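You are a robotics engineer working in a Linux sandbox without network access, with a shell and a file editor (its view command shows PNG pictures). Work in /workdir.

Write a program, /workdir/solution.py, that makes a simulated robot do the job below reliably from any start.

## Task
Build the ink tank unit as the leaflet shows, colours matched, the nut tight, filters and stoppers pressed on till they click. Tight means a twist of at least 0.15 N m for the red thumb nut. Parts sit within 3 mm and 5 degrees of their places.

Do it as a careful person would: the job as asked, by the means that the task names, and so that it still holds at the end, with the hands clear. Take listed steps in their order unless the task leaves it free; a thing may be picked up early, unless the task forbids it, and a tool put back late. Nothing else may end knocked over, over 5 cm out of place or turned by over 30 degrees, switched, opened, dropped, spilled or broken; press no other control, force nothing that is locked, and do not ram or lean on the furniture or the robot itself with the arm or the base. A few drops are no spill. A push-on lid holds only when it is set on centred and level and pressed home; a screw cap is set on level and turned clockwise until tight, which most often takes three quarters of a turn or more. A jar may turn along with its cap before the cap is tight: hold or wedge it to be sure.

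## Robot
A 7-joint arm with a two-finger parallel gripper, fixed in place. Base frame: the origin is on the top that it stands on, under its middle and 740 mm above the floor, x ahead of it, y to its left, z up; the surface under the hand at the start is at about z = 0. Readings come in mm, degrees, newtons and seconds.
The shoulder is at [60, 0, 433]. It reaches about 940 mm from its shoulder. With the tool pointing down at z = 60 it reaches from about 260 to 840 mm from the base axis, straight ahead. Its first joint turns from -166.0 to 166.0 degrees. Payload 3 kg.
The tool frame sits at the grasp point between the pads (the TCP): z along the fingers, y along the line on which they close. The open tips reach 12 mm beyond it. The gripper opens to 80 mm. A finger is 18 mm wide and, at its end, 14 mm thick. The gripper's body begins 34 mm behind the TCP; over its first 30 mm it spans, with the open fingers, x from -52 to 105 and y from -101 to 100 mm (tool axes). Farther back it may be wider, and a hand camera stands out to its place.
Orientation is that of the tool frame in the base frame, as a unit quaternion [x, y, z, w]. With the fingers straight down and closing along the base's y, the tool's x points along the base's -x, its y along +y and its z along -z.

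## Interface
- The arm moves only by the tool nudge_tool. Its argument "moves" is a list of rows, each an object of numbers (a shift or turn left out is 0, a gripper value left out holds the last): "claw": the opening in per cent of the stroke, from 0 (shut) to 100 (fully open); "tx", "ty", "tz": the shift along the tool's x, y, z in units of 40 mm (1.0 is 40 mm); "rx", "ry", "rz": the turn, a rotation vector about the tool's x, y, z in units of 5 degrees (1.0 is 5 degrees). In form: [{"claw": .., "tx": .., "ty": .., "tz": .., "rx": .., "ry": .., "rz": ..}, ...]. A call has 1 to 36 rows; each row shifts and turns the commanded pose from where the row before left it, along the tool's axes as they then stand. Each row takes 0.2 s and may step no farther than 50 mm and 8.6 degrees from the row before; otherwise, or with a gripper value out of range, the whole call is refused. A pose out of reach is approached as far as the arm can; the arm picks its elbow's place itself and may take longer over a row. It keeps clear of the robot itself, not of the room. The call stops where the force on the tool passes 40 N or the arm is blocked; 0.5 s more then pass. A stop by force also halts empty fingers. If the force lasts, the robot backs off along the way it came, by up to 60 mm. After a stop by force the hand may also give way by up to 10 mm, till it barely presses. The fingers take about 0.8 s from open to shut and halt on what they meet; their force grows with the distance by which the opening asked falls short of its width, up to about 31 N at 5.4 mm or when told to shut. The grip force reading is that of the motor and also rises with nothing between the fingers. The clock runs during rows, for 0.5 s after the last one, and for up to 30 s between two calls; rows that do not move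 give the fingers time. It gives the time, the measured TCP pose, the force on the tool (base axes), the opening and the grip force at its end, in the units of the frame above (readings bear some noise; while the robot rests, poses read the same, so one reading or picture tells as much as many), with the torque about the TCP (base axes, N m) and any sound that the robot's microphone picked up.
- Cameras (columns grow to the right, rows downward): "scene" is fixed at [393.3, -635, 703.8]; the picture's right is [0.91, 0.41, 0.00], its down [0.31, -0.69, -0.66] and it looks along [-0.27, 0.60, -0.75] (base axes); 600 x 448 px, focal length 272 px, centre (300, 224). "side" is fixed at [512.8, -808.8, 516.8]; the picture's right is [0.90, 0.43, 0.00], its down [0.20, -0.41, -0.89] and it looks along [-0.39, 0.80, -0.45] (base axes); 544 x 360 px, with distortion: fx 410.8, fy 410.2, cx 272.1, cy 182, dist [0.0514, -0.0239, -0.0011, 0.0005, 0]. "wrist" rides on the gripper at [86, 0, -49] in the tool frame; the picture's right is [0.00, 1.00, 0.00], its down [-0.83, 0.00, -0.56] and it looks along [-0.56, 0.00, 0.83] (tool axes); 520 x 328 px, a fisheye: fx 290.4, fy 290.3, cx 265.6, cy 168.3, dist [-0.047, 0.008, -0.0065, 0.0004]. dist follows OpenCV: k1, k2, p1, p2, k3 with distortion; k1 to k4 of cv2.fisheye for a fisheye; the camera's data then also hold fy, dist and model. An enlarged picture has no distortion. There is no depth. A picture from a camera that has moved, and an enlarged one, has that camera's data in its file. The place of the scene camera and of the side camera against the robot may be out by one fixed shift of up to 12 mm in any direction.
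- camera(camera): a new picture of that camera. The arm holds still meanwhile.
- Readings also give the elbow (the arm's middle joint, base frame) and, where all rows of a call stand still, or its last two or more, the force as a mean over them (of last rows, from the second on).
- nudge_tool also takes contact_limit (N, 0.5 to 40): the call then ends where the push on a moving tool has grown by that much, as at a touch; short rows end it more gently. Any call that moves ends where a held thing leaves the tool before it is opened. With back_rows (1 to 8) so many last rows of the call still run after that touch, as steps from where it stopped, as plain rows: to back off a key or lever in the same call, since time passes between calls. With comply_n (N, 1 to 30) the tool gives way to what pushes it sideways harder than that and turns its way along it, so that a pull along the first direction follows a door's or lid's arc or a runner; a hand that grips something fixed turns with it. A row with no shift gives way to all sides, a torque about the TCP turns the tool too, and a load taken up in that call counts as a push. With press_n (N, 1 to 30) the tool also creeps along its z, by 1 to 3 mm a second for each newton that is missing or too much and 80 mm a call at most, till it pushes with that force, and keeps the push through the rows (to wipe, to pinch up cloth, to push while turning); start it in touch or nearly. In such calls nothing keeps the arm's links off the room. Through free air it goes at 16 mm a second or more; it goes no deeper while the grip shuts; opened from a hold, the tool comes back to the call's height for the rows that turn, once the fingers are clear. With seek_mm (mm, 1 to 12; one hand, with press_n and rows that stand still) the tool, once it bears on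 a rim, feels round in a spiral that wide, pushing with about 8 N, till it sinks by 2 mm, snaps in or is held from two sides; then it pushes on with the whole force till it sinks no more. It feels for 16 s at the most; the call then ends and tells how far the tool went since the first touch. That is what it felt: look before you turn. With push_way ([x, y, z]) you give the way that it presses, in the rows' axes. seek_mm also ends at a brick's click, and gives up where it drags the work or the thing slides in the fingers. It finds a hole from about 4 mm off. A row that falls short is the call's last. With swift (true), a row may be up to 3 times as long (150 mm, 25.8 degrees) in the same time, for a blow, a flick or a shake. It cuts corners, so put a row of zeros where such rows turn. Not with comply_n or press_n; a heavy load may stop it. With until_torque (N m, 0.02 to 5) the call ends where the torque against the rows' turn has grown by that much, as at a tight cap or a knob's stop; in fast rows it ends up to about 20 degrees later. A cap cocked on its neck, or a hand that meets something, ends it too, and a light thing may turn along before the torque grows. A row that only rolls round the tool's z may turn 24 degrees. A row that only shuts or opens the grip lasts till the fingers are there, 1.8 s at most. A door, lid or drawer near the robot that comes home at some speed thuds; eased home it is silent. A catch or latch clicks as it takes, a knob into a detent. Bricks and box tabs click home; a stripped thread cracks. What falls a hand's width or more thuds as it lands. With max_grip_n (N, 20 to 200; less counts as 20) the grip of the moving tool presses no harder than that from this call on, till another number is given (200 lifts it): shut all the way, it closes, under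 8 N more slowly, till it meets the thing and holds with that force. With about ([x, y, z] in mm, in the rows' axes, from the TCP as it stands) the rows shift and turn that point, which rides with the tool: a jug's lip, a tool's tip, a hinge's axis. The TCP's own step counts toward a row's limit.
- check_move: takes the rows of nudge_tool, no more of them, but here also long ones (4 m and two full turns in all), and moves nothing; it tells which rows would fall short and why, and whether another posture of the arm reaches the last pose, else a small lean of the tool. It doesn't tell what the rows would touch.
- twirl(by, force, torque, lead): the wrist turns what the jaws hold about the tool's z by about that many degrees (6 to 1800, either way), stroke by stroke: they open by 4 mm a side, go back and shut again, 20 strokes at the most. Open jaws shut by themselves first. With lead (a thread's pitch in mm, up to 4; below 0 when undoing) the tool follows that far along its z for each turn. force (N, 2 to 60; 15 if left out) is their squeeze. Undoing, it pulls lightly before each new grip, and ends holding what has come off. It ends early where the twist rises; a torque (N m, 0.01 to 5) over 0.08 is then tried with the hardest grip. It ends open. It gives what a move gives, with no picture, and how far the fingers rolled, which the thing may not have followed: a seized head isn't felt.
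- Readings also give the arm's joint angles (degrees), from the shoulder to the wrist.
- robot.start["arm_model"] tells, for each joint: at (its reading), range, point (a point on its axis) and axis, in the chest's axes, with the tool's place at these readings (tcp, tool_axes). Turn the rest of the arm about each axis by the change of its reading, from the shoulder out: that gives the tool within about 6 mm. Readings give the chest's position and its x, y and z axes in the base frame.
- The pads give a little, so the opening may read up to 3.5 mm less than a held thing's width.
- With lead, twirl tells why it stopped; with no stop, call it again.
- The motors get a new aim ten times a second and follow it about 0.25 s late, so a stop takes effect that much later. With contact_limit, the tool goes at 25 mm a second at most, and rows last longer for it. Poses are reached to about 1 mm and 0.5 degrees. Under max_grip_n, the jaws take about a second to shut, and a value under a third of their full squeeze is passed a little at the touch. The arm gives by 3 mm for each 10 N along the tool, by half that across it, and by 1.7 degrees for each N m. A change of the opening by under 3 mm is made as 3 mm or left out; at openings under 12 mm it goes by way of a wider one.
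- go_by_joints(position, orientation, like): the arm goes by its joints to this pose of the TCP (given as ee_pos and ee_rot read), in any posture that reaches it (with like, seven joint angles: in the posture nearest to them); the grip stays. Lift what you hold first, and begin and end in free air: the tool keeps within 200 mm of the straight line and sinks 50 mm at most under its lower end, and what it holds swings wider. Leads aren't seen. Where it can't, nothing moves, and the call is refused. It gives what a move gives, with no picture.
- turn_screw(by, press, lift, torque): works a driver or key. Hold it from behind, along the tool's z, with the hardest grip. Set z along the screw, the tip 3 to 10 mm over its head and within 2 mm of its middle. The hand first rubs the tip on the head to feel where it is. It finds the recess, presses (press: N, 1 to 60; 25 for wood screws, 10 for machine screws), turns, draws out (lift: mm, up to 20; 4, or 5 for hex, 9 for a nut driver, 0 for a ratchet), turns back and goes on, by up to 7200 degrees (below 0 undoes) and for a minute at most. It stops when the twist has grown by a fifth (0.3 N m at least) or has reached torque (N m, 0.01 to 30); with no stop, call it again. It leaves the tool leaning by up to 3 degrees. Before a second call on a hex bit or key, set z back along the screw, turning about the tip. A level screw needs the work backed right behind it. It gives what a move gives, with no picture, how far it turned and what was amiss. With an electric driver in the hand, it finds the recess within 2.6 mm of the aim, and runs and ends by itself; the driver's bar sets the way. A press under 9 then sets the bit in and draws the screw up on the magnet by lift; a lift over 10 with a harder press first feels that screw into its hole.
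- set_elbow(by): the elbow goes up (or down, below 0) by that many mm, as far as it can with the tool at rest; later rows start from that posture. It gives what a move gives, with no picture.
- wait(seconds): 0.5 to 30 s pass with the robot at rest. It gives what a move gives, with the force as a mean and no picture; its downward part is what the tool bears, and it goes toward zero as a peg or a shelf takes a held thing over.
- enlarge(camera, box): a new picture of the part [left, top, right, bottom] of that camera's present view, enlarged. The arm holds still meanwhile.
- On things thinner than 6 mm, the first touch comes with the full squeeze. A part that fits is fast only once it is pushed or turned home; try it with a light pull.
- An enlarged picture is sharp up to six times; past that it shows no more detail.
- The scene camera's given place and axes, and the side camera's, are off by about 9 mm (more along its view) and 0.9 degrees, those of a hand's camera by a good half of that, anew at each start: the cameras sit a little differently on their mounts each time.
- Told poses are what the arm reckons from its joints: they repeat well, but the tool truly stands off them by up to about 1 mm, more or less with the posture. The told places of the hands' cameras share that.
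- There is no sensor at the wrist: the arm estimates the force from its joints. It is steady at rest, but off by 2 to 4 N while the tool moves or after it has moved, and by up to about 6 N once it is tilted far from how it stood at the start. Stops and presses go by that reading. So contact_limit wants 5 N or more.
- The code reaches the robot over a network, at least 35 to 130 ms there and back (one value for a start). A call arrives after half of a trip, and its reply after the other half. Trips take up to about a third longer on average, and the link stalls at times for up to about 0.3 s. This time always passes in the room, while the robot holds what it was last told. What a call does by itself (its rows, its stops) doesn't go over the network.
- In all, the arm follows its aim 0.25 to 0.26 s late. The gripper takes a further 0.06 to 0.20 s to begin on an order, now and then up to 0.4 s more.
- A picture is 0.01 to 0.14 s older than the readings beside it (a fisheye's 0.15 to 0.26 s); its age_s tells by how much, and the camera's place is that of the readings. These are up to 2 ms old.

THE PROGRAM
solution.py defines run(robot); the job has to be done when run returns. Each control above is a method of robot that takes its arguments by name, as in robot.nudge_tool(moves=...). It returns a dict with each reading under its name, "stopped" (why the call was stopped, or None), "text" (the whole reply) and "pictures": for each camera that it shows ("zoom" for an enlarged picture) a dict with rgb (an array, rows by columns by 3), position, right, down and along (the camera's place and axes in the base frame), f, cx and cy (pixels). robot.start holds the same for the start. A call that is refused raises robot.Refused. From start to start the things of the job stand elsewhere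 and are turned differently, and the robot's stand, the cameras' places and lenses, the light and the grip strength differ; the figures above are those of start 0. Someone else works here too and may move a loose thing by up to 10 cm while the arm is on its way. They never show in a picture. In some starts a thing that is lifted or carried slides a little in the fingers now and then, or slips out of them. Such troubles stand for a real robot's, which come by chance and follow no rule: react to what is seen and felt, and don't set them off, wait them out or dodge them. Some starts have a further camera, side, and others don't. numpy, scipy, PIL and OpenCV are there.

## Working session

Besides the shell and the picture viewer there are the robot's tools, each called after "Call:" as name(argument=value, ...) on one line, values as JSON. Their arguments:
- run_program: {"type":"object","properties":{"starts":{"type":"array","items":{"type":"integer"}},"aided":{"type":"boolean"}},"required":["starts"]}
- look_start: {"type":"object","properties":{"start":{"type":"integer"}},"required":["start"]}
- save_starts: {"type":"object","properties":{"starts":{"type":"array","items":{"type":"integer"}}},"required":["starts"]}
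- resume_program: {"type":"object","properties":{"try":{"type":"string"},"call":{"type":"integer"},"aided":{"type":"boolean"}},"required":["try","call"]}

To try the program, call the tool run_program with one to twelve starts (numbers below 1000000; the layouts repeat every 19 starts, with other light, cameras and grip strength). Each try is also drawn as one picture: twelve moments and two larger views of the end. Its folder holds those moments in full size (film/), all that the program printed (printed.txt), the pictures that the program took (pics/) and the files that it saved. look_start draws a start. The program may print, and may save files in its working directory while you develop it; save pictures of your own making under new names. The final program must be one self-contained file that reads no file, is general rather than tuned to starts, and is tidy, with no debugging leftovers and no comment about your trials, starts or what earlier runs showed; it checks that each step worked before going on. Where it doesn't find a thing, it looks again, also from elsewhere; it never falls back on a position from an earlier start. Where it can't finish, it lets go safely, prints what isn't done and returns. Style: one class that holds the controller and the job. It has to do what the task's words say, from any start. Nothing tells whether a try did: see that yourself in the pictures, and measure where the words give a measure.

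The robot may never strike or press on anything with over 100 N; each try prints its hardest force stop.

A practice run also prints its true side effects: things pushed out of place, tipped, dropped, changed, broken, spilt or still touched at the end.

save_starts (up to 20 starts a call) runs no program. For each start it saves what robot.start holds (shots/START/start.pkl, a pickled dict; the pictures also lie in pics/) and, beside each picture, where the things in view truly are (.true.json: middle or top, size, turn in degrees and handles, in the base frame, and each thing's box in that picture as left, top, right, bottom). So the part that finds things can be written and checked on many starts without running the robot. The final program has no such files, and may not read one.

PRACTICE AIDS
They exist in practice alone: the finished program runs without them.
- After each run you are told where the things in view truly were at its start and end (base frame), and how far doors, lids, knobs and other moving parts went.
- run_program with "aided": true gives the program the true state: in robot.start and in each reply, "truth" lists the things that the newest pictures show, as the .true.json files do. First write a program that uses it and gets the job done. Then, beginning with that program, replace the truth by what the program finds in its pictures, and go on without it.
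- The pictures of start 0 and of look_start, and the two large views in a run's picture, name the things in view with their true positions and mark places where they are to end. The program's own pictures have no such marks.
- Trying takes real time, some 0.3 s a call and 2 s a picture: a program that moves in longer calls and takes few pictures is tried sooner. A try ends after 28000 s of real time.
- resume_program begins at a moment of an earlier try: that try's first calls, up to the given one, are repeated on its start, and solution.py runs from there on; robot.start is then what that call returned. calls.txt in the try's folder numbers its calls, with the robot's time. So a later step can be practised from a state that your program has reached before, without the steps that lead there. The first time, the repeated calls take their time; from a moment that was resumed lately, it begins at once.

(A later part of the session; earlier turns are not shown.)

Call:
run_program(starts=[132,133,134,135,136,137,138,139,140,141,142,143])

```text
start 132: the program ran to its end; ended at 1322 s after 703 calls; force stops 0; side effects: none; picture: runs/058_start132/film.png
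truly, at the start (base frame, mm): ink tank holder middle [400.0, 266.0, 53.0], turned 0.0 degrees; cyan ink tank middle [210.0, 269.0, 48.0], turned 0.0 degrees; magenta ink tank middle [438.0, 354.0, 42.0], turned -9.0 degrees; yellow ink tank middle [210.0, 195.0, 48.0], turned 0.0 degrees; black ink tank middle [340.0, 443.0, 42.0], turned 0.0 degrees; clamp bar middle [90.0, 286.0, 19.0], turned 90.0 degrees; cyan stopper middle [694.0, 170.0, 14.0], turned -17.0 degrees; cyan air filter middle [727.0, 338.0, 15.0], turned 72.0 degrees; magenta stopper middle [732.0, 169.0, 14.0], turned 73.0 degrees; magenta air filter middle [784.0, 340.0, 15.0], turned -166.0 degrees; yellow stopper middle [722.0, 231.0, 14.0], turned 113.0 degrees; yellow air filter middle [588.0, 378.0, 15.0], turned 7.0 degrees; black stopper middle [667.0, 93.0, 8.0], turned 37.0 degrees; black air filter middle [668.0, 356.0, 15.0], turned 104.0 degrees; red thumb nut middle [648.0, 311.0, 14.0], turned -61.0 degrees
truly, at the end (base frame, mm): ink tank holder middle [399.0, 261.0, 53.0], turned -1.0 degrees; cyan ink tank middle [321.0, 263.0, 51.0], turned -2.0 degrees; magenta ink tank middle [367.0, 262.0, 51.0], turned -1.0 degrees; yellow ink tank middle [432.0, 260.0, 51.0], turned -1.0 degrees; black ink tank middle [478.0, 259.0, 51.0], turned -2.0 degrees; clamp bar middle [399.0, 261.0, 90.0], turned 179.0 degrees; cyan stopper middle [321.0, 247.0, 96.0], turned 77.0 degrees; cyan air filter middle [321.0, 279.0, 97.0], turned 76.0 degrees; magenta stopper middle [367.0, 246.0, 96.0], turned -136.0 degrees; magenta air filter middle [367.0, 278.0, 97.0], turned 110.0 degrees; yellow stopper middle [431.0, 244.0, 96.0], turned -61.0 degrees; yellow air filter middle [432.0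, 276.0, 97.0], turned -71.0 degrees; black stopper middle [477.0, 243.0, 96.0], turned -58.0 degrees; black air filter middle [478.0, 275.0, 97.0], turned 66.0 degrees; red thumb nut middle [399.0, 261.0, 102.0], turned -40.0 degrees
The ink tank unit is built.

start 133: the program ran to its end; ended at 1658 s after 909 calls; force stops 0; side effects: none; picture: runs/058_start133/film.png
truly, at the start (base frame, mm): ink tank holder middle [266.0, 50.0, 53.0], turned -90.0 degrees; cyan ink tank middle [269.0, 240.0, 48.0], turned -90.0 degrees; magenta ink tank middle [359.0, 147.0, 42.0], turned -34.0 degrees; yellow ink tank middle [195.0, 240.0, 48.0], turned -90.0 degrees; black ink tank middle [365.0, 27.0, 42.0], turned -120.0 degrees; clamp bar middle [286.0, 360.0, 19.0], turned 0.0 degrees; cyan stopper middle [122.0, -309.0, 8.0], turned 23.0 degrees; cyan air filter middle [396.0, -314.0, 14.0], turned -83.0 degrees; magenta stopper middle [41.0, -248.0, 8.0], turned -74.0 degrees; magenta air filter middle [331.0, -328.0, 14.0], turned -118.0 degrees; yellow stopper middle [103.0, -172.0, 8.0], turned 0.0 degrees; yellow air filter middle [356.0, -160.0, 14.0], turned -18.0 degrees; black stopper middle [218.0, -410.0, 8.0], turned 26.0 degrees; black air filter middle [416.0, -236.0, 14.0], turned -157.0 degrees; red thumb nut middle [333.0, -306.0, 14.0], turned 105.0 degrees; ink fittings tray middle [306.0, -240.0, 8.0], turned -90.0 degrees
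truly, at the end (base frame, mm): ink tank holder middle [265.0, 49.0, 53.0], turned -90.0 degrees; cyan ink tank middle [265.0, 127.0, 51.0], turned -89.0 degrees; magenta ink tank middle [266.0, 81.0, 51.0], turned -90.0 degrees; yellow ink tank middle [265.0, 17.0, 51.0], turned -90.0 degrees; black ink tank middle [267.0, -29.0, 52.0], turned -90.0 degrees; clamp bar middle [265.0, 49.0, 90.0], turned 91.0 degrees; cyan stopper middle [249.0, 127.0, 96.0], turned -178.0 degrees; cyan air filter middle [281.0, 127.0, 98.0], turned -1.0 degrees; magenta stopper middle [250.0, 81.0, 96.0], turned -146.0 degrees; magenta air filter middle [282.0, 81.0, 98.0], turned 64.0 degrees; yellow stopper middle [249.0, 17.0, 96.0], turned -144.0 degrees; yellow air filter middle [281.0, 17.0, 98.0], turned -20.0 degrees; black stopper middle [251.0, -29.0, 96.0], turned -2.0 degrees; black air filter middle [283.0, -29.0, 98.0], turned 10.0 degrees; red thumb nut middle [265.0, 49.0, 102.0], turned -65.0 degrees; ink unit leaflet middle [586.0, 50.0, 133.0], turned -90.0 degrees
Trouble with the magenta tank: the held thing left the tool.
Trouble with the magenta filter: the held thing left the tool.
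Trouble with the magenta filter: the held thing left the tool.
Trouble with the magenta stopper: the magenta stopper has shifted.
The ink tank unit is built.

start 134: the program ran to its end; ended at 1295 s after 694 calls; force stops 0; side effects: none; picture: runs/058_start134/film.png
truly, at the start (base frame, mm): ink tank holder middle [500.0, 216.0, 53.0], turned 0.0 degrees; cyan ink tank middle [310.0, 219.0, 48.0], turned 0.0 degrees; magenta ink tank middle [287.0, 294.0, 48.0], turned -70.0 degrees; yellow ink tank middle [248.0, 191.0, 48.0], turned -162.0 degrees; black ink tank middle [478.0, 319.0, 42.0], turned 170.0 degrees; clamp bar middle [190.0, 236.0, 19.0], turned 90.0 degrees; cyan stopper middle [785.0, 27.0, 8.0], turned -115.0 degrees; cyan air filter middle [814.0, 286.0, 15.0], turned 82.0 degrees; magenta stopper middle [716.0, -9.0, 8.0], turned 46.0 degrees; magenta air filter middle [799.0, 361.0, 15.0], turned 14.0 degrees; yellow stopper middle [723.0, 197.0, 14.0], turned -159.0 degrees; yellow air filter middle [691.0, 311.0, 15.0], turned -110.0 degrees; black stopper middle [702.0, 38.0, 8.0], turned -112.0 degrees; black air filter middle [833.0, 322.0, 15.0], turned 61.0 degrees; red thumb nut middle [792.0, 222.0, 14.0], turned -178.0 degrees
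truly, at the end (base frame, mm): ink tank holder middle [498.0, 215.0, 53.0], turned 0.0 degrees; cyan ink tank middle [420.0, 215.0, 51.0], turned 0.0 degrees; magenta ink tank middle [466.0, 215.0, 51.0], turned 0.0 degrees; yellow ink tank middle [530.0, 214.0, 51.0], turned -1.0 degrees; black ink tank middle [576.0, 214.0, 51.0], turned -1.0 degrees; clamp bar middle [498.0, 214.0, 90.0], turned 1.0 degrees; cyan stopper middle [420.0, 199.0, 96.0], turned 129.0 degrees; cyan air filter middle [420.0, 231.0, 98.0], turned 103.0 degrees; magenta stopper middle [466.0, 199.0, 96.0], turned -108.0 degrees; magenta air filter middle [466.0, 231.0, 97.0], turned 88.0 degrees; yellow stopper middle [530.0, 198.0, 96.0], turned -59.0 degrees; yellow air filter middle [530.0, 230.0, 97.0], turned 90.0 degrees; black stopper middle [576.0, 198.0, 96.0], turned -104.0 degrees; black air filter middle [576.0, 230.0, 97.0], turned 67.0 degrees; red thumb nut middle [498.0, 215.0, 102.0], turned -101.0 degrees; ink tank tray middle [210.0, 256.0, 7.0], turned 0.0 degrees
Trouble with the cyan stopper: the cyan stopper doesn't sit fast yet.
The ink tank unit is built.

start 135: the program ran to its end; ended at 1405 s after 777 calls; force stops 0; side effects: none; picture: runs/058_start135/film.png
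truly, at the start (base frame, mm): ink tank holder middle [266.0, 50.0, 53.0], turned -90.0 degrees; cyan ink tank middle [269.0, 240.0, 48.0], turned -90.0 degrees; magenta ink tank middle [405.0, 140.0, 42.0], turned 98.0 degrees; yellow ink tank middle [195.0, 240.0, 48.0], turned -90.0 degrees; black ink tank middle [416.0, 239.0, 48.0], turned -43.0 degrees; clamp bar middle [286.0, 360.0, 19.0], turned 0.0 degrees; cyan stopper middle [214.0, -397.0, 8.0], turned -165.0 degrees; cyan air filter middle [364.0, -244.0, 15.0], turned -136.0 degrees; magenta stopper middle [21.0, -161.0, 8.0], turned 16.0 degrees; magenta air filter middle [285.0, -231.0, 15.0], turned 62.0 degrees; yellow stopper middle [229.0, -326.0, 14.0], turned -11.0 degrees; yellow air filter middle [361.0, 17.0, 9.0], turned 10.0 degrees; black stopper middle [174.0, -173.0, 14.0], turned -16.0 degrees; black air filter middle [419.0, -232.0, 15.0], turned 64.0 degrees; red thumb nut middle [363.0, -299.0, 14.0], turned 19.0 degrees; ink fittings tray middle [303.0, -235.0, 8.0], turned -89.0 degrees
truly, at the end (base frame, mm): ink tank holder middle [266.0, 50.0, 53.0], turned -90.0 degrees; cyan ink tank middle [266.0, 129.0, 51.0], turned -90.0 degrees; magenta ink tank middle [266.0, 82.0, 51.0], turned -90.0 degrees; yellow ink tank middle [266.0, 18.0, 51.0], turned -90.0 degrees; black ink tank middle [266.0, -29.0, 52.0], turned -90.0 degrees; clamp bar middle [265.0, 51.0, 90.0], turned 89.0 degrees; cyan stopper middle [250.0, 129.0, 96.0], turned -8.0 degrees; cyan air filter middle [282.0, 129.0, 98.0], turned -1.0 degrees; magenta stopper middle [250.0, 82.0, 96.0], turned 27.0 degrees; magenta air filter middle [282.0, 82.0, 98.0], turned -1.0 degrees; yellow stopper middle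 [250.0, 18.0, 96.0], turned -127.0 degrees; yellow air filter middle [282.0, 18.0, 98.0], turned -19.0 degrees; black stopper middle [250.0, -28.0, 96.0], turned 14.0 degrees; black air filter middle [282.0, -29.0, 98.0], turned -21.0 degrees; red thumb nut middle [266.0, 50.0, 102.0], turned -108.0 degrees; ink unit leaflet middle [586.0, 50.0, 133.0], turned -90.0 degrees
The ink tank unit is built.

start 136: the program ran to its end; ended at 1670 s after 883 calls; force stops 0; side effects: none; picture: runs/058_start136/film.png
truly, at the start (base frame, mm): ink tank holder middle [266.0, 150.0, 53.0], turned -90.0 degrees; cyan ink tank middle [257.0, 394.0, 48.0], turned 86.0 degrees; magenta ink tank middle [379.0, 354.0, 48.0], turned 139.0 degrees; yellow ink tank middle [195.0, 340.0, 48.0], turned -90.0 degrees; black ink tank middle [408.0, 104.0, 42.0], turned 63.0 degrees; clamp bar middle [286.0, 460.0, 19.0], turned 0.0 degrees; cyan stopper middle [182.0, -311.0, 8.0], turned -151.0 degrees; cyan air filter middle [430.0, -82.0, 14.0], turned -161.0 degrees; magenta stopper middle [181.0, -251.0, 14.0], turned -16.0 degrees; magenta air filter middle [387.0, -103.0, 14.0], turned -41.0 degrees; yellow stopper middle [90.0, -270.0, 8.0], turned -132.0 degrees; yellow air filter middle [388.0, -16.0, 14.0], turned 155.0 degrees; black stopper middle [246.0, -226.0, 14.0], turned -14.0 degrees; black air filter middle [306.0, -270.0, 14.0], turned -124.0 degrees; red thumb nut middle [379.0, -177.0, 14.0], turned 168.0 degrees; ink fittings tray middle [306.0, -140.0, 8.0], turned -90.0 degrees
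truly, at the end (base frame, mm): ink tank holder middle [266.0, 151.0, 53.0], turned -90.0 degrees; cyan ink tank middle [266.0, 229.0, 51.0], turned -90.0 degrees; magenta ink tank middle [266.0, 182.0, 51.0], turned -90.0 degrees; yellow ink tank middle [266.0, 118.0, 51.0], turned -89.0 degrees; black ink tank middle [266.0, 73.0, 51.0], turned -90.0 degrees; clamp bar middle [266.0, 151.0, 90.0], turned 90.0 degrees; cyan stopper middle [250.0, 229.0, 96.0], turned -168.0 degrees; cyan air filter middle [282.0, 229.0, 97.0], turned 12.0 degrees; magenta stopper middle [250.0, 182.0, 96.0], turned 12.0 degrees; magenta air filter middle [282.0, 182.0, 97.0], turned 19.0 degrees; yellow stopper middle [250.0, 118.0, 96.0], turned -86.0 degrees; yellow air filter middle [282.0, 118.0, 97.0], turned -1.0 degrees; black stopper middle [250.0, 73.0, 96.0], turned 12.0 degrees; black air filter middle [282.0, 73.0, 97.0], turned -59.0 degrees; red thumb nut middle [265.0, 151.0, 102.0], turned 15.0 degrees; ink unit leaflet middle [586.0, 150.0, 133.0], turned -90.0 degrees
Trouble with the black filter: the black filter is no longer where it was.
Trouble with the cyan stopper: the held thing left the tool.
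The ink tank unit is built.

start 137: the program ran to its end; ended at 1220 s after 653 calls; force stops 0; side effects: none; picture: runs/058_start137/film.png
truly, at the start (base frame, mm): ink tank holder middle [400.0, 266.0, 53.0], turned 0.0 degrees; cyan ink tank middle [210.0, 269.0, 48.0], turned 0.0 degrees; magenta ink tank middle [436.0, 374.0, 42.0], turned -108.0 degrees; yellow ink tank middle [210.0, 195.0, 48.0], turned 0.0 degrees; black ink tank middle [332.0, 382.0, 42.0], turned -172.0 degrees; clamp bar middle [90.0, 286.0, 19.0], turned 90.0 degrees; cyan stopper middle [746.0, 249.0, 14.0], turned 91.0 degrees; cyan air filter middle [738.0, 297.0, 15.0], turned -107.0 degrees; magenta stopper middle [603.0, 75.0, 8.0], turned 118.0 degrees; magenta air filter middle [750.0, 384.0, 15.0], turned 86.0 degrees; yellow stopper middle [684.0, 179.0, 14.0], turned -147.0 degrees; yellow air filter middle [409.0, 448.0, 9.0], turned 60.0 degrees; black stopper middle [689.0, 235.0, 14.0], turned -86.0 degrees; black air filter middle [714.0, 343.0, 15.0], turned -12.0 degrees; red thumb nut middle [638.0, 298.0, 14.0], turned 140.0 degrees
truly, at the end (base frame, mm): ink tank holder middle [400.0, 265.0, 53.0], turned -1.0 degrees; cyan ink tank middle [322.0, 266.0, 51.0], turned -1.0 degrees; magenta ink tank middle [369.0, 265.0, 51.0], turned 0.0 degrees; yellow ink tank middle [433.0, 265.0, 51.0], turned -1.0 degrees; black ink tank middle [478.0, 264.0, 51.0], turned -2.0 degrees; clamp bar middle [401.0, 264.0, 90.0], turned -180.0 degrees; cyan stopper middle [322.0, 250.0, 96.0], turned 124.0 degrees; cyan air filter middle [322.0, 282.0, 97.0], turned 103.0 degrees; magenta stopper middle [369.0, 249.0, 96.0], turned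 -102.0 degrees; magenta air filter middle [369.0, 281.0, 97.0], turned 122.0 degrees; yellow stopper middle [433.0, 249.0, 96.0], turned -81.0 degrees; yellow air filter middle [433.0, 281.0, 97.0], turned 86.0 degrees; black stopper middle [478.0, 248.0, 96.0], turned 57.0 degrees; black air filter middle [479.0, 280.0, 97.0], turned 65.0 degrees; red thumb nut middle [400.0, 265.0, 102.0], turned 154.0 degrees
The ink tank unit is built.

start 138: the program ran to its end; ended at 1485 s after 788 calls; force stops 0; side effects: none; picture: runs/058_start138/film.png
truly, at the start (base frame, mm): ink tank holder middle [506.0, 201.0, 53.0], turned -135.0 degrees; cyan ink tank middle [540.0, 513.0, 42.0], turned -38.0 degrees; magenta ink tank middle [747.0, 228.0, 48.0], turned -135.0 degrees; yellow ink tank middle [638.0, 430.0, 48.0], turned 12.0 degrees; black ink tank middle [621.0, 121.0, 42.0], turned -66.0 degrees; clamp bar middle [740.0, 406.0, 19.0], turned -45.0 degrees; cyan stopper middle [281.0, 41.0, 14.0], turned 148.0 degrees; cyan air filter middle [334.0, -143.0, 15.0], turned -40.0 degrees; magenta stopper middle [173.0, -98.0, 8.0], turned -143.0 degrees; magenta air filter middle [308.0, -32.0, 15.0], turned 78.0 degrees; yellow stopper middle [216.0, -12.0, 14.0], turned 157.0 degrees; yellow air filter middle [551.0, 98.0, 9.0], turned 28.0 degrees; black stopper middle [213.0, 160.0, 8.0], turned -98.0 degrees; black air filter middle [431.0, -97.0, 15.0], turned 86.0 degrees; red thumb nut middle [386.0, -48.0, 14.0], turned -10.0 degrees
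truly, at the end (base frame, mm): ink tank holder middle [506.0, 200.0, 53.0], turned -135.0 degrees; cyan ink tank middle [561.0, 255.0, 51.0], turned -135.0 degrees; magenta ink tank middle [528.0, 223.0, 51.0], turned -135.0 degrees; yellow ink tank middle [484.0, 177.0, 51.0], turned -136.0 degrees; black ink tank middle [452.0, 145.0, 51.0], turned -136.0 degrees; clamp bar middle [506.0, 199.0, 90.0], turned -135.0 degrees; cyan stopper middle [550.0, 266.0, 96.0], turned -38.0 degrees; cyan air filter middle [573.0, 243.0, 98.0], turned -56.0 degrees; magenta stopper middle [517.0, 234.0, 96.0], turned 92.0 degrees; magenta air filter middle [539.0, 211.0, 98.0], turned 163.0 degrees; yellow stopper middle [473.0, 189.0, 96.0], turned -170.0 degrees; yellow air filter middle [495.0, 166.0, 98.0], turned -41.0 degrees; black stopper middle [440.0, 156.0, 96.0], turned -37.0 degrees; black air filter middle [463.0, 133.0, 97.0], turned -24.0 degrees; red thumb nut middle [506.0, 200.0, 102.0], turned 86.0 degrees; ink fittings tray middle [362.0, -23.0, 8.0], turned -132.0 degrees
The ink tank unit is built.

start 139: the program ran to its end; ended at 1806 s after 989 calls; force stops 0; side effects: none; picture: runs/058_start139/film.png
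truly, at the start (base frame, mm): ink tank holder middle [266.0, 50.0, 53.0], turned -90.0 degrees; cyan ink tank middle [247.0, 296.0, 48.0], turned 81.0 degrees; magenta ink tank middle [415.0, 69.0, 42.0], turned -126.0 degrees; yellow ink tank middle [195.0, 240.0, 48.0], turned -90.0 degrees; black ink tank middle [371.0, 142.0, 42.0], turned 99.0 degrees; clamp bar middle [286.0, 360.0, 19.0], turned 0.0 degrees; cyan stopper middle [232.0, -395.0, 9.0], turned -91.0 degrees; cyan air filter middle [379.0, -259.0, 15.0], turned -39.0 degrees; magenta stopper middle [58.0, -204.0, 8.0], turned -102.0 degrees; magenta air filter middle [366.0, -300.0, 15.0], turned 5.0 degrees; yellow stopper middle [1.0, -199.0, 8.0], turned -149.0 degrees; yellow air filter middle [407.0, -19.0, 9.0], turned -98.0 degrees; black stopper middle [174.0, -320.0, 14.0], turned -78.0 degrees; black air filter middle [319.0, -288.0, 15.0], turned 143.0 degrees; red thumb nut middle [382.0, -218.0, 14.0], turned 23.0 degrees; ink unit leaflet middle [582.0, 30.0, 133.0], turned -91.0 degrees
truly, at the end (base frame, mm): ink tank holder middle [266.0, 50.0, 53.0], turned -90.0 degrees; cyan ink tank middle [266.0, 128.0, 51.0], turned -90.0 degrees; magenta ink tank middle [266.0, 82.0, 51.0], turned -90.0 degrees; yellow ink tank middle [266.0, 18.0, 51.0], turned -90.0 degrees; black ink tank middle [266.0, -28.0, 51.0], turned -90.0 degrees; clamp bar middle [267.0, 51.0, 90.0], turned 90.0 degrees; cyan stopper middle [250.0, 128.0, 96.0], turned 111.0 degrees; cyan air filter middle [282.0, 129.0, 97.0], turned -21.0 degrees; magenta stopper middle [250.0, 82.0, 96.0], turned 166.0 degrees; magenta air filter middle [282.0, 82.0, 97.0], turned 23.0 degrees; yellow stopper middle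 [250.0, 18.0, 96.0], turned 126.0 degrees; yellow air filter middle [282.0, 18.0, 97.0], turned -29.0 degrees; black stopper middle [250.0, -28.0, 96.0], turned -13.0 degrees; black air filter middle [282.0, -28.0, 97.0], turned -13.0 degrees; red thumb nut middle [266.0, 50.0, 102.0], turned 85.0 degrees; ink unit leaflet middle [582.0, 30.0, 133.0], turned -91.0 degrees
Trouble with the magenta filter: the magenta filter can't be set in as it is held.
Trouble with the yellow filter: the held thing left the tool.
Trouble with the cyan stopper: the held thing left the tool.
Trouble with the cyan stopper: the unit is no longer where it was.
Trouble with the cyan stopper: the cyan stopper can't be set in as it is held.
The ink tank unit is built.

start 140: the program ran to its end; ended at 1562 s after 818 calls; force stops 0; side effects: none; picture: runs/058_start140/film.png
truly, at the start (base frame, mm): ink tank holder middle [266.0, 50.0, 53.0], turned -90.0 degrees; cyan ink tank middle [269.0, 240.0, 48.0], turned -90.0 degrees; magenta ink tank middle [352.0, 257.0, 48.0], turned -92.0 degrees; yellow ink tank middle [229.0, 300.0, 48.0], turned 81.0 degrees; black ink tank middle [370.0, 45.0, 42.0], turned -82.0 degrees; clamp bar middle [286.0, 360.0, 19.0], turned 0.0 degrees; cyan stopper middle [170.0, -410.0, 8.0], turned -129.0 degrees; cyan air filter middle [327.0, -331.0, 15.0], turned 68.0 degrees; magenta stopper middle [229.0, -412.0, 8.0], turned -33.0 degrees; magenta air filter middle [361.0, -210.0, 15.0], turned 105.0 degrees; yellow stopper middle [79.0, -207.0, 8.0], turned 63.0 degrees; yellow air filter middle [401.0, -9.0, 9.0], turned 161.0 degrees; black stopper middle [248.0, -357.0, 14.0], turned -79.0 degrees; black air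 filter middle [413.0, -263.0, 15.0], turned -81.0 degrees; red thumb nut middle [307.0, -403.0, 8.0], turned 155.0 degrees; ink fittings tray middle [306.0, -240.0, 8.0], turned -90.0 degrees
truly, at the end (base frame, mm): ink tank holder middle [266.0, 50.0, 53.0], turned -90.0 degrees; cyan ink tank middle [266.0, 129.0, 51.0], turned -90.0 degrees; magenta ink tank middle [266.0, 82.0, 51.0], turned -90.0 degrees; yellow ink tank middle [266.0, 18.0, 51.0], turned -91.0 degrees; black ink tank middle [265.0, -28.0, 51.0], turned -90.0 degrees; clamp bar middle [266.0, 50.0, 90.0], turned 90.0 degrees; cyan stopper middle [250.0, 129.0, 96.0], turned -33.0 degrees; cyan air filter middle [282.0, 129.0, 97.0], turned 9.0 degrees; magenta stopper middle [250.0, 82.0, 96.0], turned 22.0 degrees; magenta air filter middle [282.0, 82.0, 97.0], turned 20.0 degrees; yellow stopper middle [250.0, 18.0, 96.0], turned -175.0 degrees; yellow air filter middle [282.0, 17.0, 97.0], turned 3.0 degrees; black stopper middle [249.0, -28.0, 96.0], turned 127.0 degrees; black air filter middle [281.0, -28.0, 97.0], turned -14.0 degrees; red thumb nut middle [266.0, 50.0, 102.0], turned 24.0 degrees; ink unit leaflet middle [586.0, 50.0, 133.0], turned -90.0 degrees
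Trouble with the cyan tank: I find no clear way for the arm.
The ink tank unit is built.

start 141: the program ran to its end; ended at 1637 s after 882 calls; force stops 0; side effects: none; picture: runs/058_start141/film.png
truly, at the start (base frame, mm): ink tank holder middle [266.0, 50.0, 53.0], turned -90.0 degrees; cyan ink tank middle [269.0, 240.0, 48.0], turned -90.0 degrees; magenta ink tank middle [411.0, -32.0, 42.0], turned -129.0 degrees; yellow ink tank middle [195.0, 240.0, 48.0], turned -90.0 degrees; black ink tank middle [397.0, 101.0, 42.0], turned 127.0 degrees; clamp bar middle [286.0, 360.0, 19.0], turned 0.0 degrees; cyan stopper middle [241.0, -250.0, 14.0], turned 42.0 degrees; cyan air filter middle [298.0, -218.0, 14.0], turned -81.0 degrees; magenta stopper middle [79.0, -407.0, 8.0], turned 91.0 degrees; magenta air filter middle [363.0, -355.0, 15.0], turned 53.0 degrees; yellow stopper middle [139.0, -215.0, 8.0], turned -103.0 degrees; yellow air filter middle [362.0, 29.0, 9.0], turned -18.0 degrees; black stopper middle [15.0, -313.0, 8.0], turned -53.0 degrees; black air filter middle [399.0, -232.0, 15.0], turned -54.0 degrees; red thumb nut middle [320.0, -307.0, 14.0], turned -122.0 degrees; ink unit leaflet middle [586.0, 50.0, 133.0], turned -90.0 degrees
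truly, at the end (base frame, mm): ink tank holder middle [266.0, 50.0, 53.0], turned -90.0 degrees; cyan ink tank middle [265.0, 128.0, 51.0], turned -89.0 degrees; magenta ink tank middle [266.0, 81.0, 51.0], turned -89.0 degrees; yellow ink tank middle [266.0, 18.0, 51.0], turned -90.0 degrees; black ink tank middle [267.0, -29.0, 51.0], turned -90.0 degrees; clamp bar middle [266.0, 50.0, 90.0], turned 90.0 degrees; cyan stopper middle [249.0, 128.0, 96.0], turned -14.0 degrees; cyan air filter middle [281.0, 128.0, 97.0], turned 12.0 degrees; magenta stopper middle [250.0, 81.0, 96.0], turned -78.0 degrees; magenta air filter middle [282.0, 81.0, 97.0], turned -130.0 degrees; yellow stopper middle [250.0, 18.0, 96.0], turned 91.0 degrees; yellow air filter middle [282.0, 18.0, 97.0], turned -24.0 degrees; black stopper middle [251.0, -29.0, 96.0], turned -93.0 degrees; black air filter middle [283.0, -28.0, 97.0], turned 12.0 degrees; red thumb nut middle [266.0, 50.0, 102.0], turned 14.0 degrees; ink unit leaflet middle [586.0, 50.0, 133.0], turned -90.0 degrees
Trouble with the yellow tank: stopped in row 4: the held thing left the tool.
Trouble with the black stopper: the held thing left the tool.
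Trouble with the yellow stopper: the held thing left the tool.
The ink tank unit is built.

start 142: the program ran to its end; ended at 1351 s after 712 calls; force stops 0; side effects: none; picture: runs/058_start142/film.png
truly, at the start (base frame, mm): ink tank holder middle [450.0, 266.0, 53.0], turned 0.0 degrees; cyan ink tank middle [196.0, 207.0, 48.0], turned -76.0 degrees; magenta ink tank middle [487.0, 429.0, 42.0], turned -54.0 degrees; yellow ink tank middle [260.0, 195.0, 48.0], turned 0.0 degrees; black ink tank middle [376.0, 380.0, 42.0], turned -68.0 degrees; clamp bar middle [140.0, 286.0, 19.0], turned 90.0 degrees; cyan stopper middle [690.0, 86.0, 8.0], turned 171.0 degrees; cyan air filter middle [676.0, 273.0, 15.0], turned -145.0 degrees; magenta stopper middle [687.0, 13.0, 8.0], turned 72.0 degrees; magenta air filter middle [711.0, 399.0, 15.0], turned 100.0 degrees; yellow stopper middle [825.0, 132.0, 8.0], turned -149.0 degrees; yellow air filter middle [631.0, 355.0, 15.0], turned 91.0 degrees; black stopper middle [735.0, 178.0, 14.0], turned 152.0 degrees; black air filter middle [786.0, 390.0, 15.0], turned 12.0 degrees; red thumb nut middle [778.0, 311.0, 14.0], turned -5.0 degrees
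truly, at the end (base frame, mm): ink tank holder middle [448.0, 264.0, 53.0], turned 0.0 degrees; cyan ink tank middle [371.0, 264.0, 51.0], turned 0.0 degrees; magenta ink tank middle [417.0, 264.0, 51.0], turned -1.0 degrees; yellow ink tank middle [481.0, 263.0, 52.0], turned -1.0 degrees; black ink tank middle [527.0, 263.0, 52.0], turned 0.0 degrees; clamp bar middle [449.0, 263.0, 90.0], turned -180.0 degrees; cyan stopper middle [371.0, 248.0, 96.0], turned 16.0 degrees; cyan air filter middle [371.0, 280.0, 98.0], turned 112.0 degrees; magenta stopper middle [417.0, 248.0, 96.0], turned -100.0 degrees; magenta air filter middle [417.0, 280.0, 98.0], turned 100.0 degrees; yellow stopper middle [480.0, 247.0, 96.0], turned 64.0 degrees; yellow air filter middle [481.0, 279.0, 98.0], turned 67.0 degrees; black stopper middle [527.0, 247.0, 96.0], turned -51.0 degrees; black air filter middle [527.0, 279.0, 98.0], turned 56.0 degrees; red thumb nut middle [448.0, 264.0, 102.0], turned 153.0 degrees
The ink tank unit is built.

start 143: the program ran to its end; ended at 2131 s after 1060 calls; force stops 0; side effects: none; picture: runs/058_start143/film.png
truly, at the start (base frame, mm): ink tank holder middle [266.0, 250.0, 53.0], turned -90.0 degrees; cyan ink tank middle [269.0, 440.0, 48.0], turned -90.0 degrees; magenta ink tank middle [387.0, 238.0, 42.0], turned 72.0 degrees; yellow ink tank middle [195.0, 440.0, 48.0], turned -90.0 degrees; black ink tank middle [343.0, 440.0, 48.0], turned -90.0 degrees; clamp bar middle [286.0, 560.0, 19.0], turned 0.0 degrees; cyan stopper middle [226.0, -132.0, 14.0], turned 170.0 degrees; cyan air filter middle [306.0, -191.0, 15.0], turned -128.0 degrees; magenta stopper middle [234.0, -3.0, 14.0],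 turned -145.0 degrees; magenta air filter middle [317.0, -152.0, 14.0], turned 71.0 degrees; yellow stopper middle [169.0, 11.0, 14.0], turned -57.0 degrees; yellow air filter middle [388.0, 310.0, 9.0], turned -95.0 degrees; black stopper middle [229.0, -196.0, 15.0], turned 91.0 degrees; black air filter middle [264.0, -134.0, 15.0], turned 92.0 degrees; red thumb nut middle [338.0, -51.0, 14.0], turned -118.0 degrees; ink fittings tray middle [302.0, -65.0, 8.0], turned -92.0 degrees
truly, at the end (base frame, mm): ink tank holder middle [266.0, 248.0, 53.0], turned -90.0 degrees; cyan ink tank middle [266.0, 326.0, 51.0], turned -90.0 degrees; magenta ink tank middle [266.0, 280.0, 51.0], turned -90.0 degrees; yellow ink tank middle [266.0, 215.0, 51.0], turned -90.0 degrees; black ink tank middle [266.0, 169.0, 51.0], turned -90.0 degrees; clamp bar middle [266.0, 247.0, 90.0], turned -90.0 degrees; cyan stopper middle [250.0, 326.0, 96.0], turned 57.0 degrees; cyan air filter middle [282.0, 326.0, 97.0], turned 34.0 degrees; magenta stopper middle [250.0, 280.0, 96.0], turned 148.0 degrees; magenta air filter middle [282.0, 280.0, 97.0], turned 35.0 degrees; yellow stopper middle [250.0, 215.0, 96.0], turned 107.0 degrees; yellow air filter middle [282.0, 215.0, 97.0], turned 136.0 degrees; black stopper middle [250.0, 169.0, 96.0], turned -11.0 degrees; black air filter middle [282.0, 169.0, 97.0], turned -8.0 degrees; red thumb nut middle [266.0, 248.0, 102.0], turned -59.0 degrees; ink unit leaflet middle [586.0, 250.0, 133.0], turned -90.0 degrees
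Trouble with the magenta tank: the held thing left the tool.
Trouble with the cyan stopper: the cyan stopper has shifted.
Trouble with the cyan stopper: the cyan stopper has shifted.
The ink tank unit is built.
```

```bash
cd /workdir; grep -B42 -A22 "doesn't sit fast yet" runs/058_start134/log.txt | grep -v -E "tray share" | cut -c1-220
```

```text
  fit248 sight_unit holder share 0.61 ev 5.6 moved [-0.4 -0.8 -1. ] [ 0.1 -0.  -0.9] 
  fit249 sight_unit cyan tank share 0.78 ev 3.8 moved [-0.2  0.3  0. ] [-0.2  0.  -0.1] 
  fit250 height_on_seat cyan stopper share 0.85 ev 3.7 moved [ 0.2 -0.1  1.5] [0.5 0.3 0. ] 
  fit251 height_on_seat cyan stopper share 0.85 ev 3.7 moved [ 0.2 -0.1  1.5] [0.5 0.4 0. ] 
  fit252 height_on_seat cyan stopper share 0.84 ev 3.7 moved [ 0.1 -0.2 -1.5] [0.8 0.4 0. ] 
  fit253 height_on_seat cyan stopper share 0.84 ev 3.7 moved [ 0.1 -0.2 -1.5] [0.9 0.3 0. ] 
  fit254 height_on_seat cyan stopper share 0.30 ev -0.9 moved [ 0.1 -0.2 -2.4] [-0.3  0.8  0. ] 
  fit255 height_on_seat cyan stopper share 0.85 ev 3.8 moved [ 0.1 -0.2 -4.4] [0.7 0.4 0. ] 
  fit256 height_on_seat cyan stopper share 0.45 ev 0.4 moved [0.2 0.1 2.6] [ 1.7 -1.5  0. ] 
  fit257 height_on_seat cyan stopper share 0.45 ev 0.4 moved [0.2 0.1 2.7] [ 2.  -1.6  0. ] 
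  height 1.6095018891767197
   #501 nudge_tool {'contact_limit': 7.0} [418.5 201.1 120. ] F [-0.1  0.9  0.8] gap 0.0  stopped in row 12: the force on the tool changed by as much as was asked 
  lower left 6.3
   #502 nudge_tool {'press_n': 30.0} [418.9 201.3 119.8] F [-7.5 -2.4 30.1] gap 0.0   
   #505 nudge_tool {} [419.4 201.3 155.2] F [-0.1 -0.5 -1. ] gap 0.0   
  fit258 sight_unit holder share 0.65 ev 6.6 moved [ 0.2  0.  -0.9] [ 0. -0.  0.] 
  fit259 sight_unit holder share 0.65 ev 6.5 moved [ 0.2  0.  -1. ] [ 0. -0.  0.] 
  fit260 sight_unit cyan tank share 0.81 ev 4.1 moved [-0.  0. -0.] [-0.2  0.  -0.1] 
  fit261 height_on_seat cyan stopper share 0.83 ev 3.6 moved [ 0.1 -0.1  1.4] [ 0.4  0.6 -0. ] 
  fit262 height_on_seat cyan stopper share 0.83 ev 3.6 moved [ 0.1 -0.1  1.4] [ 0.4  0.6 -0. ] 
  fit263 height_on_seat cyan stopper share 0.83 ev 3.6 moved [ 0.1 -0.2 -1.6] [0.9 0.5 0. ] 
  fit264 height_on_seat cyan stopper share 0.84 ev 3.6 moved [ 0.1 -0.2 -1.5] [0.8 0.6 0. ] 
  fit265 height_on_seat cyan stopper share 0.30 ev -0.9 moved [ 0.1 -0.1 -2.5] [-0.   0.6 -0. ] 
  fit266 height_on_seat cyan stopper share 0.86 ev 3.9 moved [ 0.1 -0.2 -4.5] [0.6 0.6 0. ] 
  fit267 height_on_seat cyan stopper share 0.41 ev 0.1 moved [0.2 0.1 2.5] [ 1.9 -0.8  0. ] 
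  fit268 height_on_seat cyan stopper share 0.41 ev 0.1 moved [0.2 0.  2.7] [ 2.1 -1.3  0. ] 
  height 1.5023108006884591
   #512 nudge_tool {'contact_limit': 7.0} [419.9 201.1 120. ] F [0.7 0.4 0.6] gap 0.0  stopped in row 13: the force on the tool changed by as much as was asked 
  lower left 6.3
   #513 nudge_tool {'press_n': 30.0} [420.  201.2 119.7] F [-5.7 -2.6 29.6] gap 0.0   
  fit269 sight_unit holder share 0.65 ev 6.5 moved [-0.2 -0.1 -0.7] [ 0. -0. -0.] 
  fit270 sight_unit holder share 0.65 ev 6.5 moved [-0.2 -0.1 -0.7] [ 0. -0. -0.] 
  fit271 sight_unit cyan tank share 0.81 ev 4.2 moved [-0. -0.  0.] [-0.1  0.  -0. ] 
  fit272 height_on_seat cyan stopper share 0.85 ev 3.7 moved [ 0.1 -0.2  1.3] [ 0.6  0.5 -0. ] 
  fit273 height_on_seat cyan stopper share 0.85 ev 3.7 moved [ 0.1 -0.2  1.3] [ 0.6  0.5 -0. ] 
  fit274 height_on_seat cyan stopper share 0.85 ev 3.8 moved [ 0.1 -0.2 -1.6] [ 0.7  0.5 -0. ] 
  fit275 height_on_seat cyan stopper share 0.85 ev 3.7 moved [ 0.1 -0.2 -1.6] [ 0.7  0.5 -0. ] 
  fit276 height_on_seat cyan stopper share 0.29 ev -0.9 moved [ 0.1 -0.2 -2.1] [-0.3  0.8 -0. ] 
  fit277 height_on_seat cyan stopper share 0.86 ev 3.9 moved [ 0.1 -0.3 -4.5] [ 0.4  0.8 -0. ] 
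  fit278 height_on_seat cyan stopper share 0.42 ev 0.2 moved [0.2 0.  2.5] [ 2.1 -0.7  0. ] 
  fit279 height_on_seat cyan stopper share 0.42 ev 0.2 moved [0.2 0.1 2.5] [ 2.8 -1.4  0. ] 
  height 1.4827444055337118
!! Trouble with the cyan stopper: the cyan stopper doesn't sit fast yet.
  RECOVER
== magenta stopper call 522 t 1034 cpu 165
  sight280 examine magenta stopper ['0.96/6.2', '0.66/2.9', '0.61/2.3'] [715.3  -7.5   7.5] axis [-0.7 -0.7 -0. ]  0.6s
  fit281 examine magenta stopper share 0.94 ev 6.0 moved [-0.2  0.1 -0. ] [-0.  0. -0.] 
  take284 cost 10.3 w 16 tool z [0.51, 0.54, -0.67] at [707.9 -15.   15.7] part in hand [ 8.9  0.  20.9] 0.3s
  fit285 close_on magenta stopper share 0.84 ev 3.4 moved [ 0.7  0.4 -0. ] [-0.   0.  -0.1] 
   #535 nudge_tool {'contact_limit': 7.0} [709.  -13.9  15.3] F [-1.7  1.1  1.5] gap 23.9   
  lower left 0.0
   #536 nudge_tool {} [708.9 -13.9  15.3] F [-2.1  1.2  0.9] gap 13.9   
  fit286 check_grip magenta stopper share 0.82 ev 3.2 moved [0.3 0.9 0.9] [0. 0. 0.] 
  fit287 sight_unit holder share 0.57 ev 4.7 moved [1.2 0.5 0.6] [ 0.  -0.   0.1] 
  fit288 sight_unit holder share 0.64 ev 6.3 moved [1.2 0.4 0.8] [ 0. -0.  0.] 
  fit289 sight_unit magenta tank share 0.66 ev 3.0 moved [ 0.1  0.2 -0. ] [-0.1  0.   0.4] 
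   #550 nudge_tool {'contact_limit': 7.0} [463.6 193.6 112.9] F [-2.   0.1  2.8] gap 14.5   
  lower left 0.0
   #551 nudge_tool {'contact_limit': 7.0} [463.8 193.9 108.8] F [-2.9 -1.1  2.3] gap 14.5  stopped in row 7: the force on the tool changed by as much as was asked 
  lower left 2.1
   #552 nudge_tool {'press_n': 28.0, 'seek_mm': 3} [464.1 194.2 107.7] F [-2.7 -1.2 -0.1] gap 14.5  the tool went since the first touch: [0.2, 0.1, -1.2] | heard: snap | stopped in row 10: it sank and bears again, or is 
  set_on done
== yellow stopper call 554 t 1083 cpu 168
```

```bash
cd /workdir && grep -B20 -A3 -E "can't be set in|unit is no longer" runs/058_start139/log.txt | grep -v -E "tray share" | cut -c1-200; echo ------; grep -B12 -A5 "no clear way" runs/058_start140/log.txt | cut -c1-200; echo -----;  grep -B9 -A2 "has shifted" runs/058_start143/log.txt runs/058_start133/log.txt -h | grep -v "tray share" | cut -c1-200; echo ----; grep -B9 -A8 "no longer where" runs/058_start136/log.txt | grep -v "tray share" | cut -c1-200
```

```text
   #385 nudge_tool {'contact_limit': 7.0} [ 363.2 -299.    22. ] F [-1.1 -0.7  0.6] gap 24.7   
  lower left 0.0
   #386 nudge_tool {} [ 363.3 -299.    22. ] F [-1.1 -0.7  0.6] gap 15.8   
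  fit210 check_grip magenta filter share 0.17 ev -2.4 moved [-0.6  0.1 -1. ] [0.3 0.  0. ] 
  fit211 check_grip magenta filter share 0.15 ev -2.8 moved [-3.3  1.1 -1.1] [ 0.1 -0.1  0. ] 
  fit212 check_grip magenta filter share 0.17 ev -2.5 moved [-0.6  0.2 -1.4] [ 1.4 -5.9  0. ] 
  fit213 check_grip magenta filter share 0.19 ev -2.3 moved [-2.3 -3.4 -3. ] [-1.7 12.5 -0. ] 
  fit214 check_grip magenta filter share 0.17 ev -2.6 moved [-3.2 -2.6 -3. ] [-2.2 14.   0. ] 
  fit215 check_grip magenta filter share 0.22 ev -2.1 moved [-3.  -3.2 -3. ] [-1.8  9.6  0. ] 
  fit216 check_grip magenta filter share 0.42 ev 0.2 moved [-4.1 -0.8 -3.1] [-1.8 10.2  0. ] 
  fit217 check_grip magenta filter share 0.35 ev -0.6 moved [-4.7 -1.8 -3.3] [ 0.1 -1.8  0.1] 
  fit218 check_grip magenta filter share 0.24 ev -1.6 moved [-2.9  0.  -3.2] [ 0.8 -2.8  0.2] 
  fit219 check_grip magenta filter share 0.12 ev -3.0 moved [-0.1 -1.8 -4. ] [ 0.5 -2.1 -0.1] 
  fit220 check_grip magenta filter share 0.24 ev -1.7 moved [-1.3 -1.6 -1.7] [ 11.9 -10.5  -0.3] 
  fit221 check_grip magenta filter share 0.14 ev -2.8 moved [-0.6 -2.  -1.6] [-2.   5.  -1.2] 
  fit222 check_grip magenta filter share 0.21 ev -2.1 moved [-1.3  1.7 -1.7] [-7.2 -0.7  0.1] 
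  fit223 check_grip magenta filter share 0.29 ev -1.2 moved [-1.3  1.  -1.8] [-10.1   1.6  -0.1] 
  fit224 sight_unit holder share 0.48 ev 1.4 moved [-0.2 -1.  -0.1] [0.  0.  0.3] 
  fit225 sight_unit holder share 0.48 ev 1.3 moved [-0.3 -1.1 -0.1] [0.  0.  0.4] 
  fit226 sight_unit magenta tank share 0.87 ev 3.7 moved [-0.2 -0.4 -0.1] [0.1 0.  1.2] 
!! Trouble with the magenta filter: the magenta filter can't be set in as it is held.
  RECOVER
   #406 nudge_tool {'contact_limit': 7.0} [ 391.1 -312.6   28.7] F [-1.5 -0.4  0.6] gap 15.5  stopped in row 19: the force on the tool changed by as much as was asked 
  lower left 3.9
--
  fit367 close_on cyan stopper share 0.79 ev 2.9 moved [-0.1  0.5 -0. ] [-0. -0.  0.] 
   #859 nudge_tool {'contact_limit': 7.0} [ 343.3 -162.    21.8] F [-2.5  0.3  1.3] gap 24.2   
  lower left 0.0
   #860 nudge_tool {} [ 343.4 -162.    21.9] F [-2.5  0.3  1.6] gap 14.2   
  fit368 check_grip cyan stopper share 0.72 ev 2.5 moved [-3.8 -0.1  1. ] [-0.1  1.5  0. ] 
  fit369 check_grip cyan stopper share 0.72 ev 2.5 moved [-3.8 -0.1  1. ] [-0.1  1.5  0. ] 
  fit370 check_grip cyan stopper share 0.68 ev 2.2 moved [-2.  -0.1  0.6] [-0.   6.3  0. ] 
  fit371 check_grip cyan stopper share 0.68 ev 2.2 moved [-2.  -0.1  0.6] [-0.   6.3  0. ] 
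  fit372 check_grip cyan stopper share 0.70 ev 2.4 moved [-3.7 -0.   1.4] [ 0.2 15.7  0. ] 
  fit373 check_grip cyan stopper share 0.66 ev 2.0 moved [-0.5 -0.1 -0.4] [-0.3 -3.   0. ] 
  fit374 check_grip cyan stopper share 0.78 ev 3.0 moved [-6.2 -0.   2.1] [ 0.5 26.7  0. ] 
  fit375 check_grip cyan stopper share 0.74 ev 2.6 moved [ 1.3 -0.2 -1.5] [-0.2  1.1  0.1] 
  fit376 check_grip cyan stopper share 0.71 ev 2.5 moved [-8.2  0.1  2.4] [ 1.  35.4  0.2] 
  fit377 check_grip cyan stopper share 0.74 ev 2.6 moved [ 2.2 -0.3 -4.1] [ -0.6 -15.9   0.1] 
  fit378 check_grip cyan stopper share 0.70 ev 2.4 moved [-2.1  1.1  0.6] [-0.5  6.3  0. ] 
  fit379 check_grip cyan stopper share 0.70 ev 2.4 moved [-2.   1.8  0.4] [11.2  6.  -1.4] 
  fit380 check_grip cyan stopper share 0.67 ev 2.1 moved [-2.  -1.9  0.4] [-12.4   6.6   1.4] 
  fit381 check_grip cyan stopper share 0.69 ev 2.3 moved [-2.1 -1.1  0.6] [-0.7  6.4  0. ] 
  fit382 sight_unit holder share 0.29 ev -1.3 moved [0.9 0.4 0.2] [0.  0.  0.7] 
  fit383 sight_unit holder share 0.30 ev -1.3 moved [-0.   0.8 -0.1] [-0.  0.  1.] 
!! Trouble with the cyan stopper: the unit is no longer where it was.
  RECOVER
== cyan stopper call 873 t 1619 cpu 250
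  sight384 examine holder ['0.53/5.0', '0.53/4.9', '0.25/-5.2'] [267.4  49.6  15.8] axis [-0.  0.  1.]  18.1s
  fit385 examine holder share 0.51 ev 4.2 moved [-0.3  0.2  0. ] [-0. -0. -0.] 
!! Trouble with the cyan stopper: the cyan stopper can't be set in as it is held.
  RECOVER
   #883 nudge_tool {'contact_limit': 7.0} [ 393.4 -233.1   31. ] F [ 1.2 -0.3  1.6] gap 13.9  stopped in row 18: the force on the tool changed by as much as was asked 
  lower left 3.4
------
  fit54 examine cyan tank share 0.76 ev 7.6 moved [-0.2 -0.5 -0. ] [ 0.  -0.  -0.1] 
  fit55 examine fittings tray share 0.00 ev -0.0 moved [0. 0. 0.] [-0. -0.  0.] 
  fit56 examine tank tray share 0.92 ev 8.5 moved [ 0.5 -0.6 -0. ] [ 0. -0.  0.] 
  fit57 watch_tanks magenta tank share 0.78 ev 4.3 moved [-1.   0.5 -0.2] [-0.3 -0.2 -0.1] 
  fit58 watch_tanks yellow tank share 0.79 ev 4.3 moved [-1.5 -0.5 -0.8] [-0.1  0.  -0.1] 
  fit59 watch_tanks black tank share 0.00 ev -0.0 moved [0. 0. 0.] [ 0.  0. -0.] 
  take60 cost 7.1 w 50 tool z [-0.0, 0.24, -0.97] at [268.1 238.3  75.5] part in hand [16.  -0.  67.3] 0.3s
  fit61 close_on cyan tank share 0.69 ev 4.1 moved [ 0.1  2.2 -0. ] [-0.  -0.   0.2] 
   #134 nudge_tool {'contact_limit': 7.0} [267.9 240.6  76. ] F [ 0.  -0.6  1.6] gap 58.1   
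  lower left 0.0
   #135 nudge_tool {} [267.7 240.5  75.8] F [-0.3  0.1  1.7] gap 50.2   
  NO ROUTE [ 22.6  23.1  13.5 169.5 -17.8 -20.5 -38.8] [ -25.6   10.    28.5  162.7 -131.8  -12.2   45. ]
!! Trouble with the cyan tank: I find no clear way for the arm.
  RECOVER
   #142 go_by_joints REFUSED it found no way there; nothing moved
   #147 nudge_tool {'contact_limit': 7.0} [384.9 131.2  69.6] F [-0.5 -1.3  0.7] gap 50.2  stopped in row 19: the force on the tool changed by as much as was asked 
  lower left 1.6
  laid
-----
  laid
== cyan stopper call 728 t 1582 cpu 411
  sight351 examine cyan stopper ['0.59/2.1', '0.54/1.5', '0.45/0.5'] [ 343.2 -110.8   13. ] axis [ 0.8  0.3 -0.5]  0.6s
  fit352 examine cyan stopper share 0.36 ev -0.4 moved [-0.3 -1.3 -0. ] [-0.5 -0.2 -1. ] 
  take355 None 0.0s
  take356 cost 4.5 w 16 tool z [-0.45, -0.14, -0.88] at [ 346.  -111.1   21.8] part in hand [11.8  0.1  5.3] 3.8s
  fit357 close_on cyan stopper share 0.53 ev 0.9 moved [-1.3  0.6  0. ] [ -6.   -1.1 -11. ] 
!! Trouble with the cyan stopper: the cyan stopper has shifted.
  RECOVER
== magenta stopper call 741 t 1604 cpu 416
--
  set_on done
== cyan stopper call 940 t 1960 cpu 509
  sight436 examine cyan stopper ['0.57/1.9', '0.56/1.8', '0.50/1.1'] [ 367.7 -126.7   13.1] axis [ 0.8  0.3 -0.5]  0.6s
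  fit437 examine cyan stopper share 0.38 ev -0.2 moved [-0.2 -1.  -0. ] [-0.5 -0.1 -0.9] 
  take440 None 0.0s
  take441 cost 3.8 w 16 tool z [-0.23, -0.07, -0.97] at [ 369.9 -127.    20.9] part in hand [12.3  0.1  1.4] 3.8s
  fit442 close_on cyan stopper share 0.42 ev 0.2 moved [-1.8  0.4 -0. ] [ -5.3  -0.9 -10.1] 
!! Trouble with the cyan stopper: the cyan stopper has shifted.
  RECOVER
== cyan stopper call 956 t 1986 cpu 514
--
  laid
== magenta stopper call 719 t 1364 cpu 284
  sight340 examine magenta stopper ['0.57/1.8', '0.54/1.5', '0.47/0.8'] [ 344.5 -266.5   13.1] axis [ 0.7  0.5 -0.4]  0.6s
  fit341 examine magenta stopper share 0.39 ev -0.1 moved [ 0.2 -1.1 -0. ] [-0.4 -0.3 -1. ] 
  take344 None 0.0s
  take345 cost 2.9 w 16 tool z [0.0, 0.0, -1.0] at [ 346.2 -266.6   19.6] part in hand [11.8  0.  -2.2] 3.3s
  fit346 close_on magenta stopper share 0.53 ev 0.9 moved [-2.2 -0.4 -0. ] [-3.3 -1.9 -8.3] 
!! Trouble with the magenta stopper: the magenta stopper has shifted.
  RECOVER
== yellow stopper call 732 t 1384 cpu 288
----
  set_on done
== black filter call 456 t 958 cpu 154
  sight278 examine black filter ['0.84/5.9', '0.45/0.6', '0.42/0.3'] [ 305.9 -270.6   13.7] axis [ 0.8 -0.6  0. ]  0.9s
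  fit279 examine black filter share 0.83 ev 5.8 moved [-0.  -0.1 -0. ] [-0. -0. -0.] 
  take282 None 0.1s
  take283 cost 11.2 w 17 tool z [-0.1, -0.14, -0.98] at [ 307.  -270.8   23.6] part in hand [14.   1.   8.7] 1.7s
  fit284 close_on black filter share 0.16 ev -2.1 moved [-2.4  1.2 -0. ] [-0.  -0.  -0.3] 
!! Trouble with the black filter: the black filter is no longer where it was.
  RECOVER
== black filter call 470 t 978 cpu 157
  sight285 examine black filter ['0.10/-3.7', '0.06/-3.8', '0.09/-3.9'] [ 291.6 -293.1    7.6] axis [ 0.  -0.9 -0.4]  0.8s
  sight286 search black filter ['0.82/2.8', '0.80/2.5', '0.56/1.0'] [ 383.2 -220.    11.7] axis [ 0.4 -0.9  0.1]  3.1s
  sight287 search black filter [] 0.0s
  sight288 search black filter [] 0.0s
  sight289 examine black filter ['0.84/5.9', '0.43/0.4', '0.40/0.0'] [ 383.3 -219.6   13.3] axis [ 0.5 -0.9  0. ]  0.9s
  fit290 examine black filter share 0.80 ev 5.4 moved [-0.1  0.3 -0. ] [-0. -0.  0.] 
```

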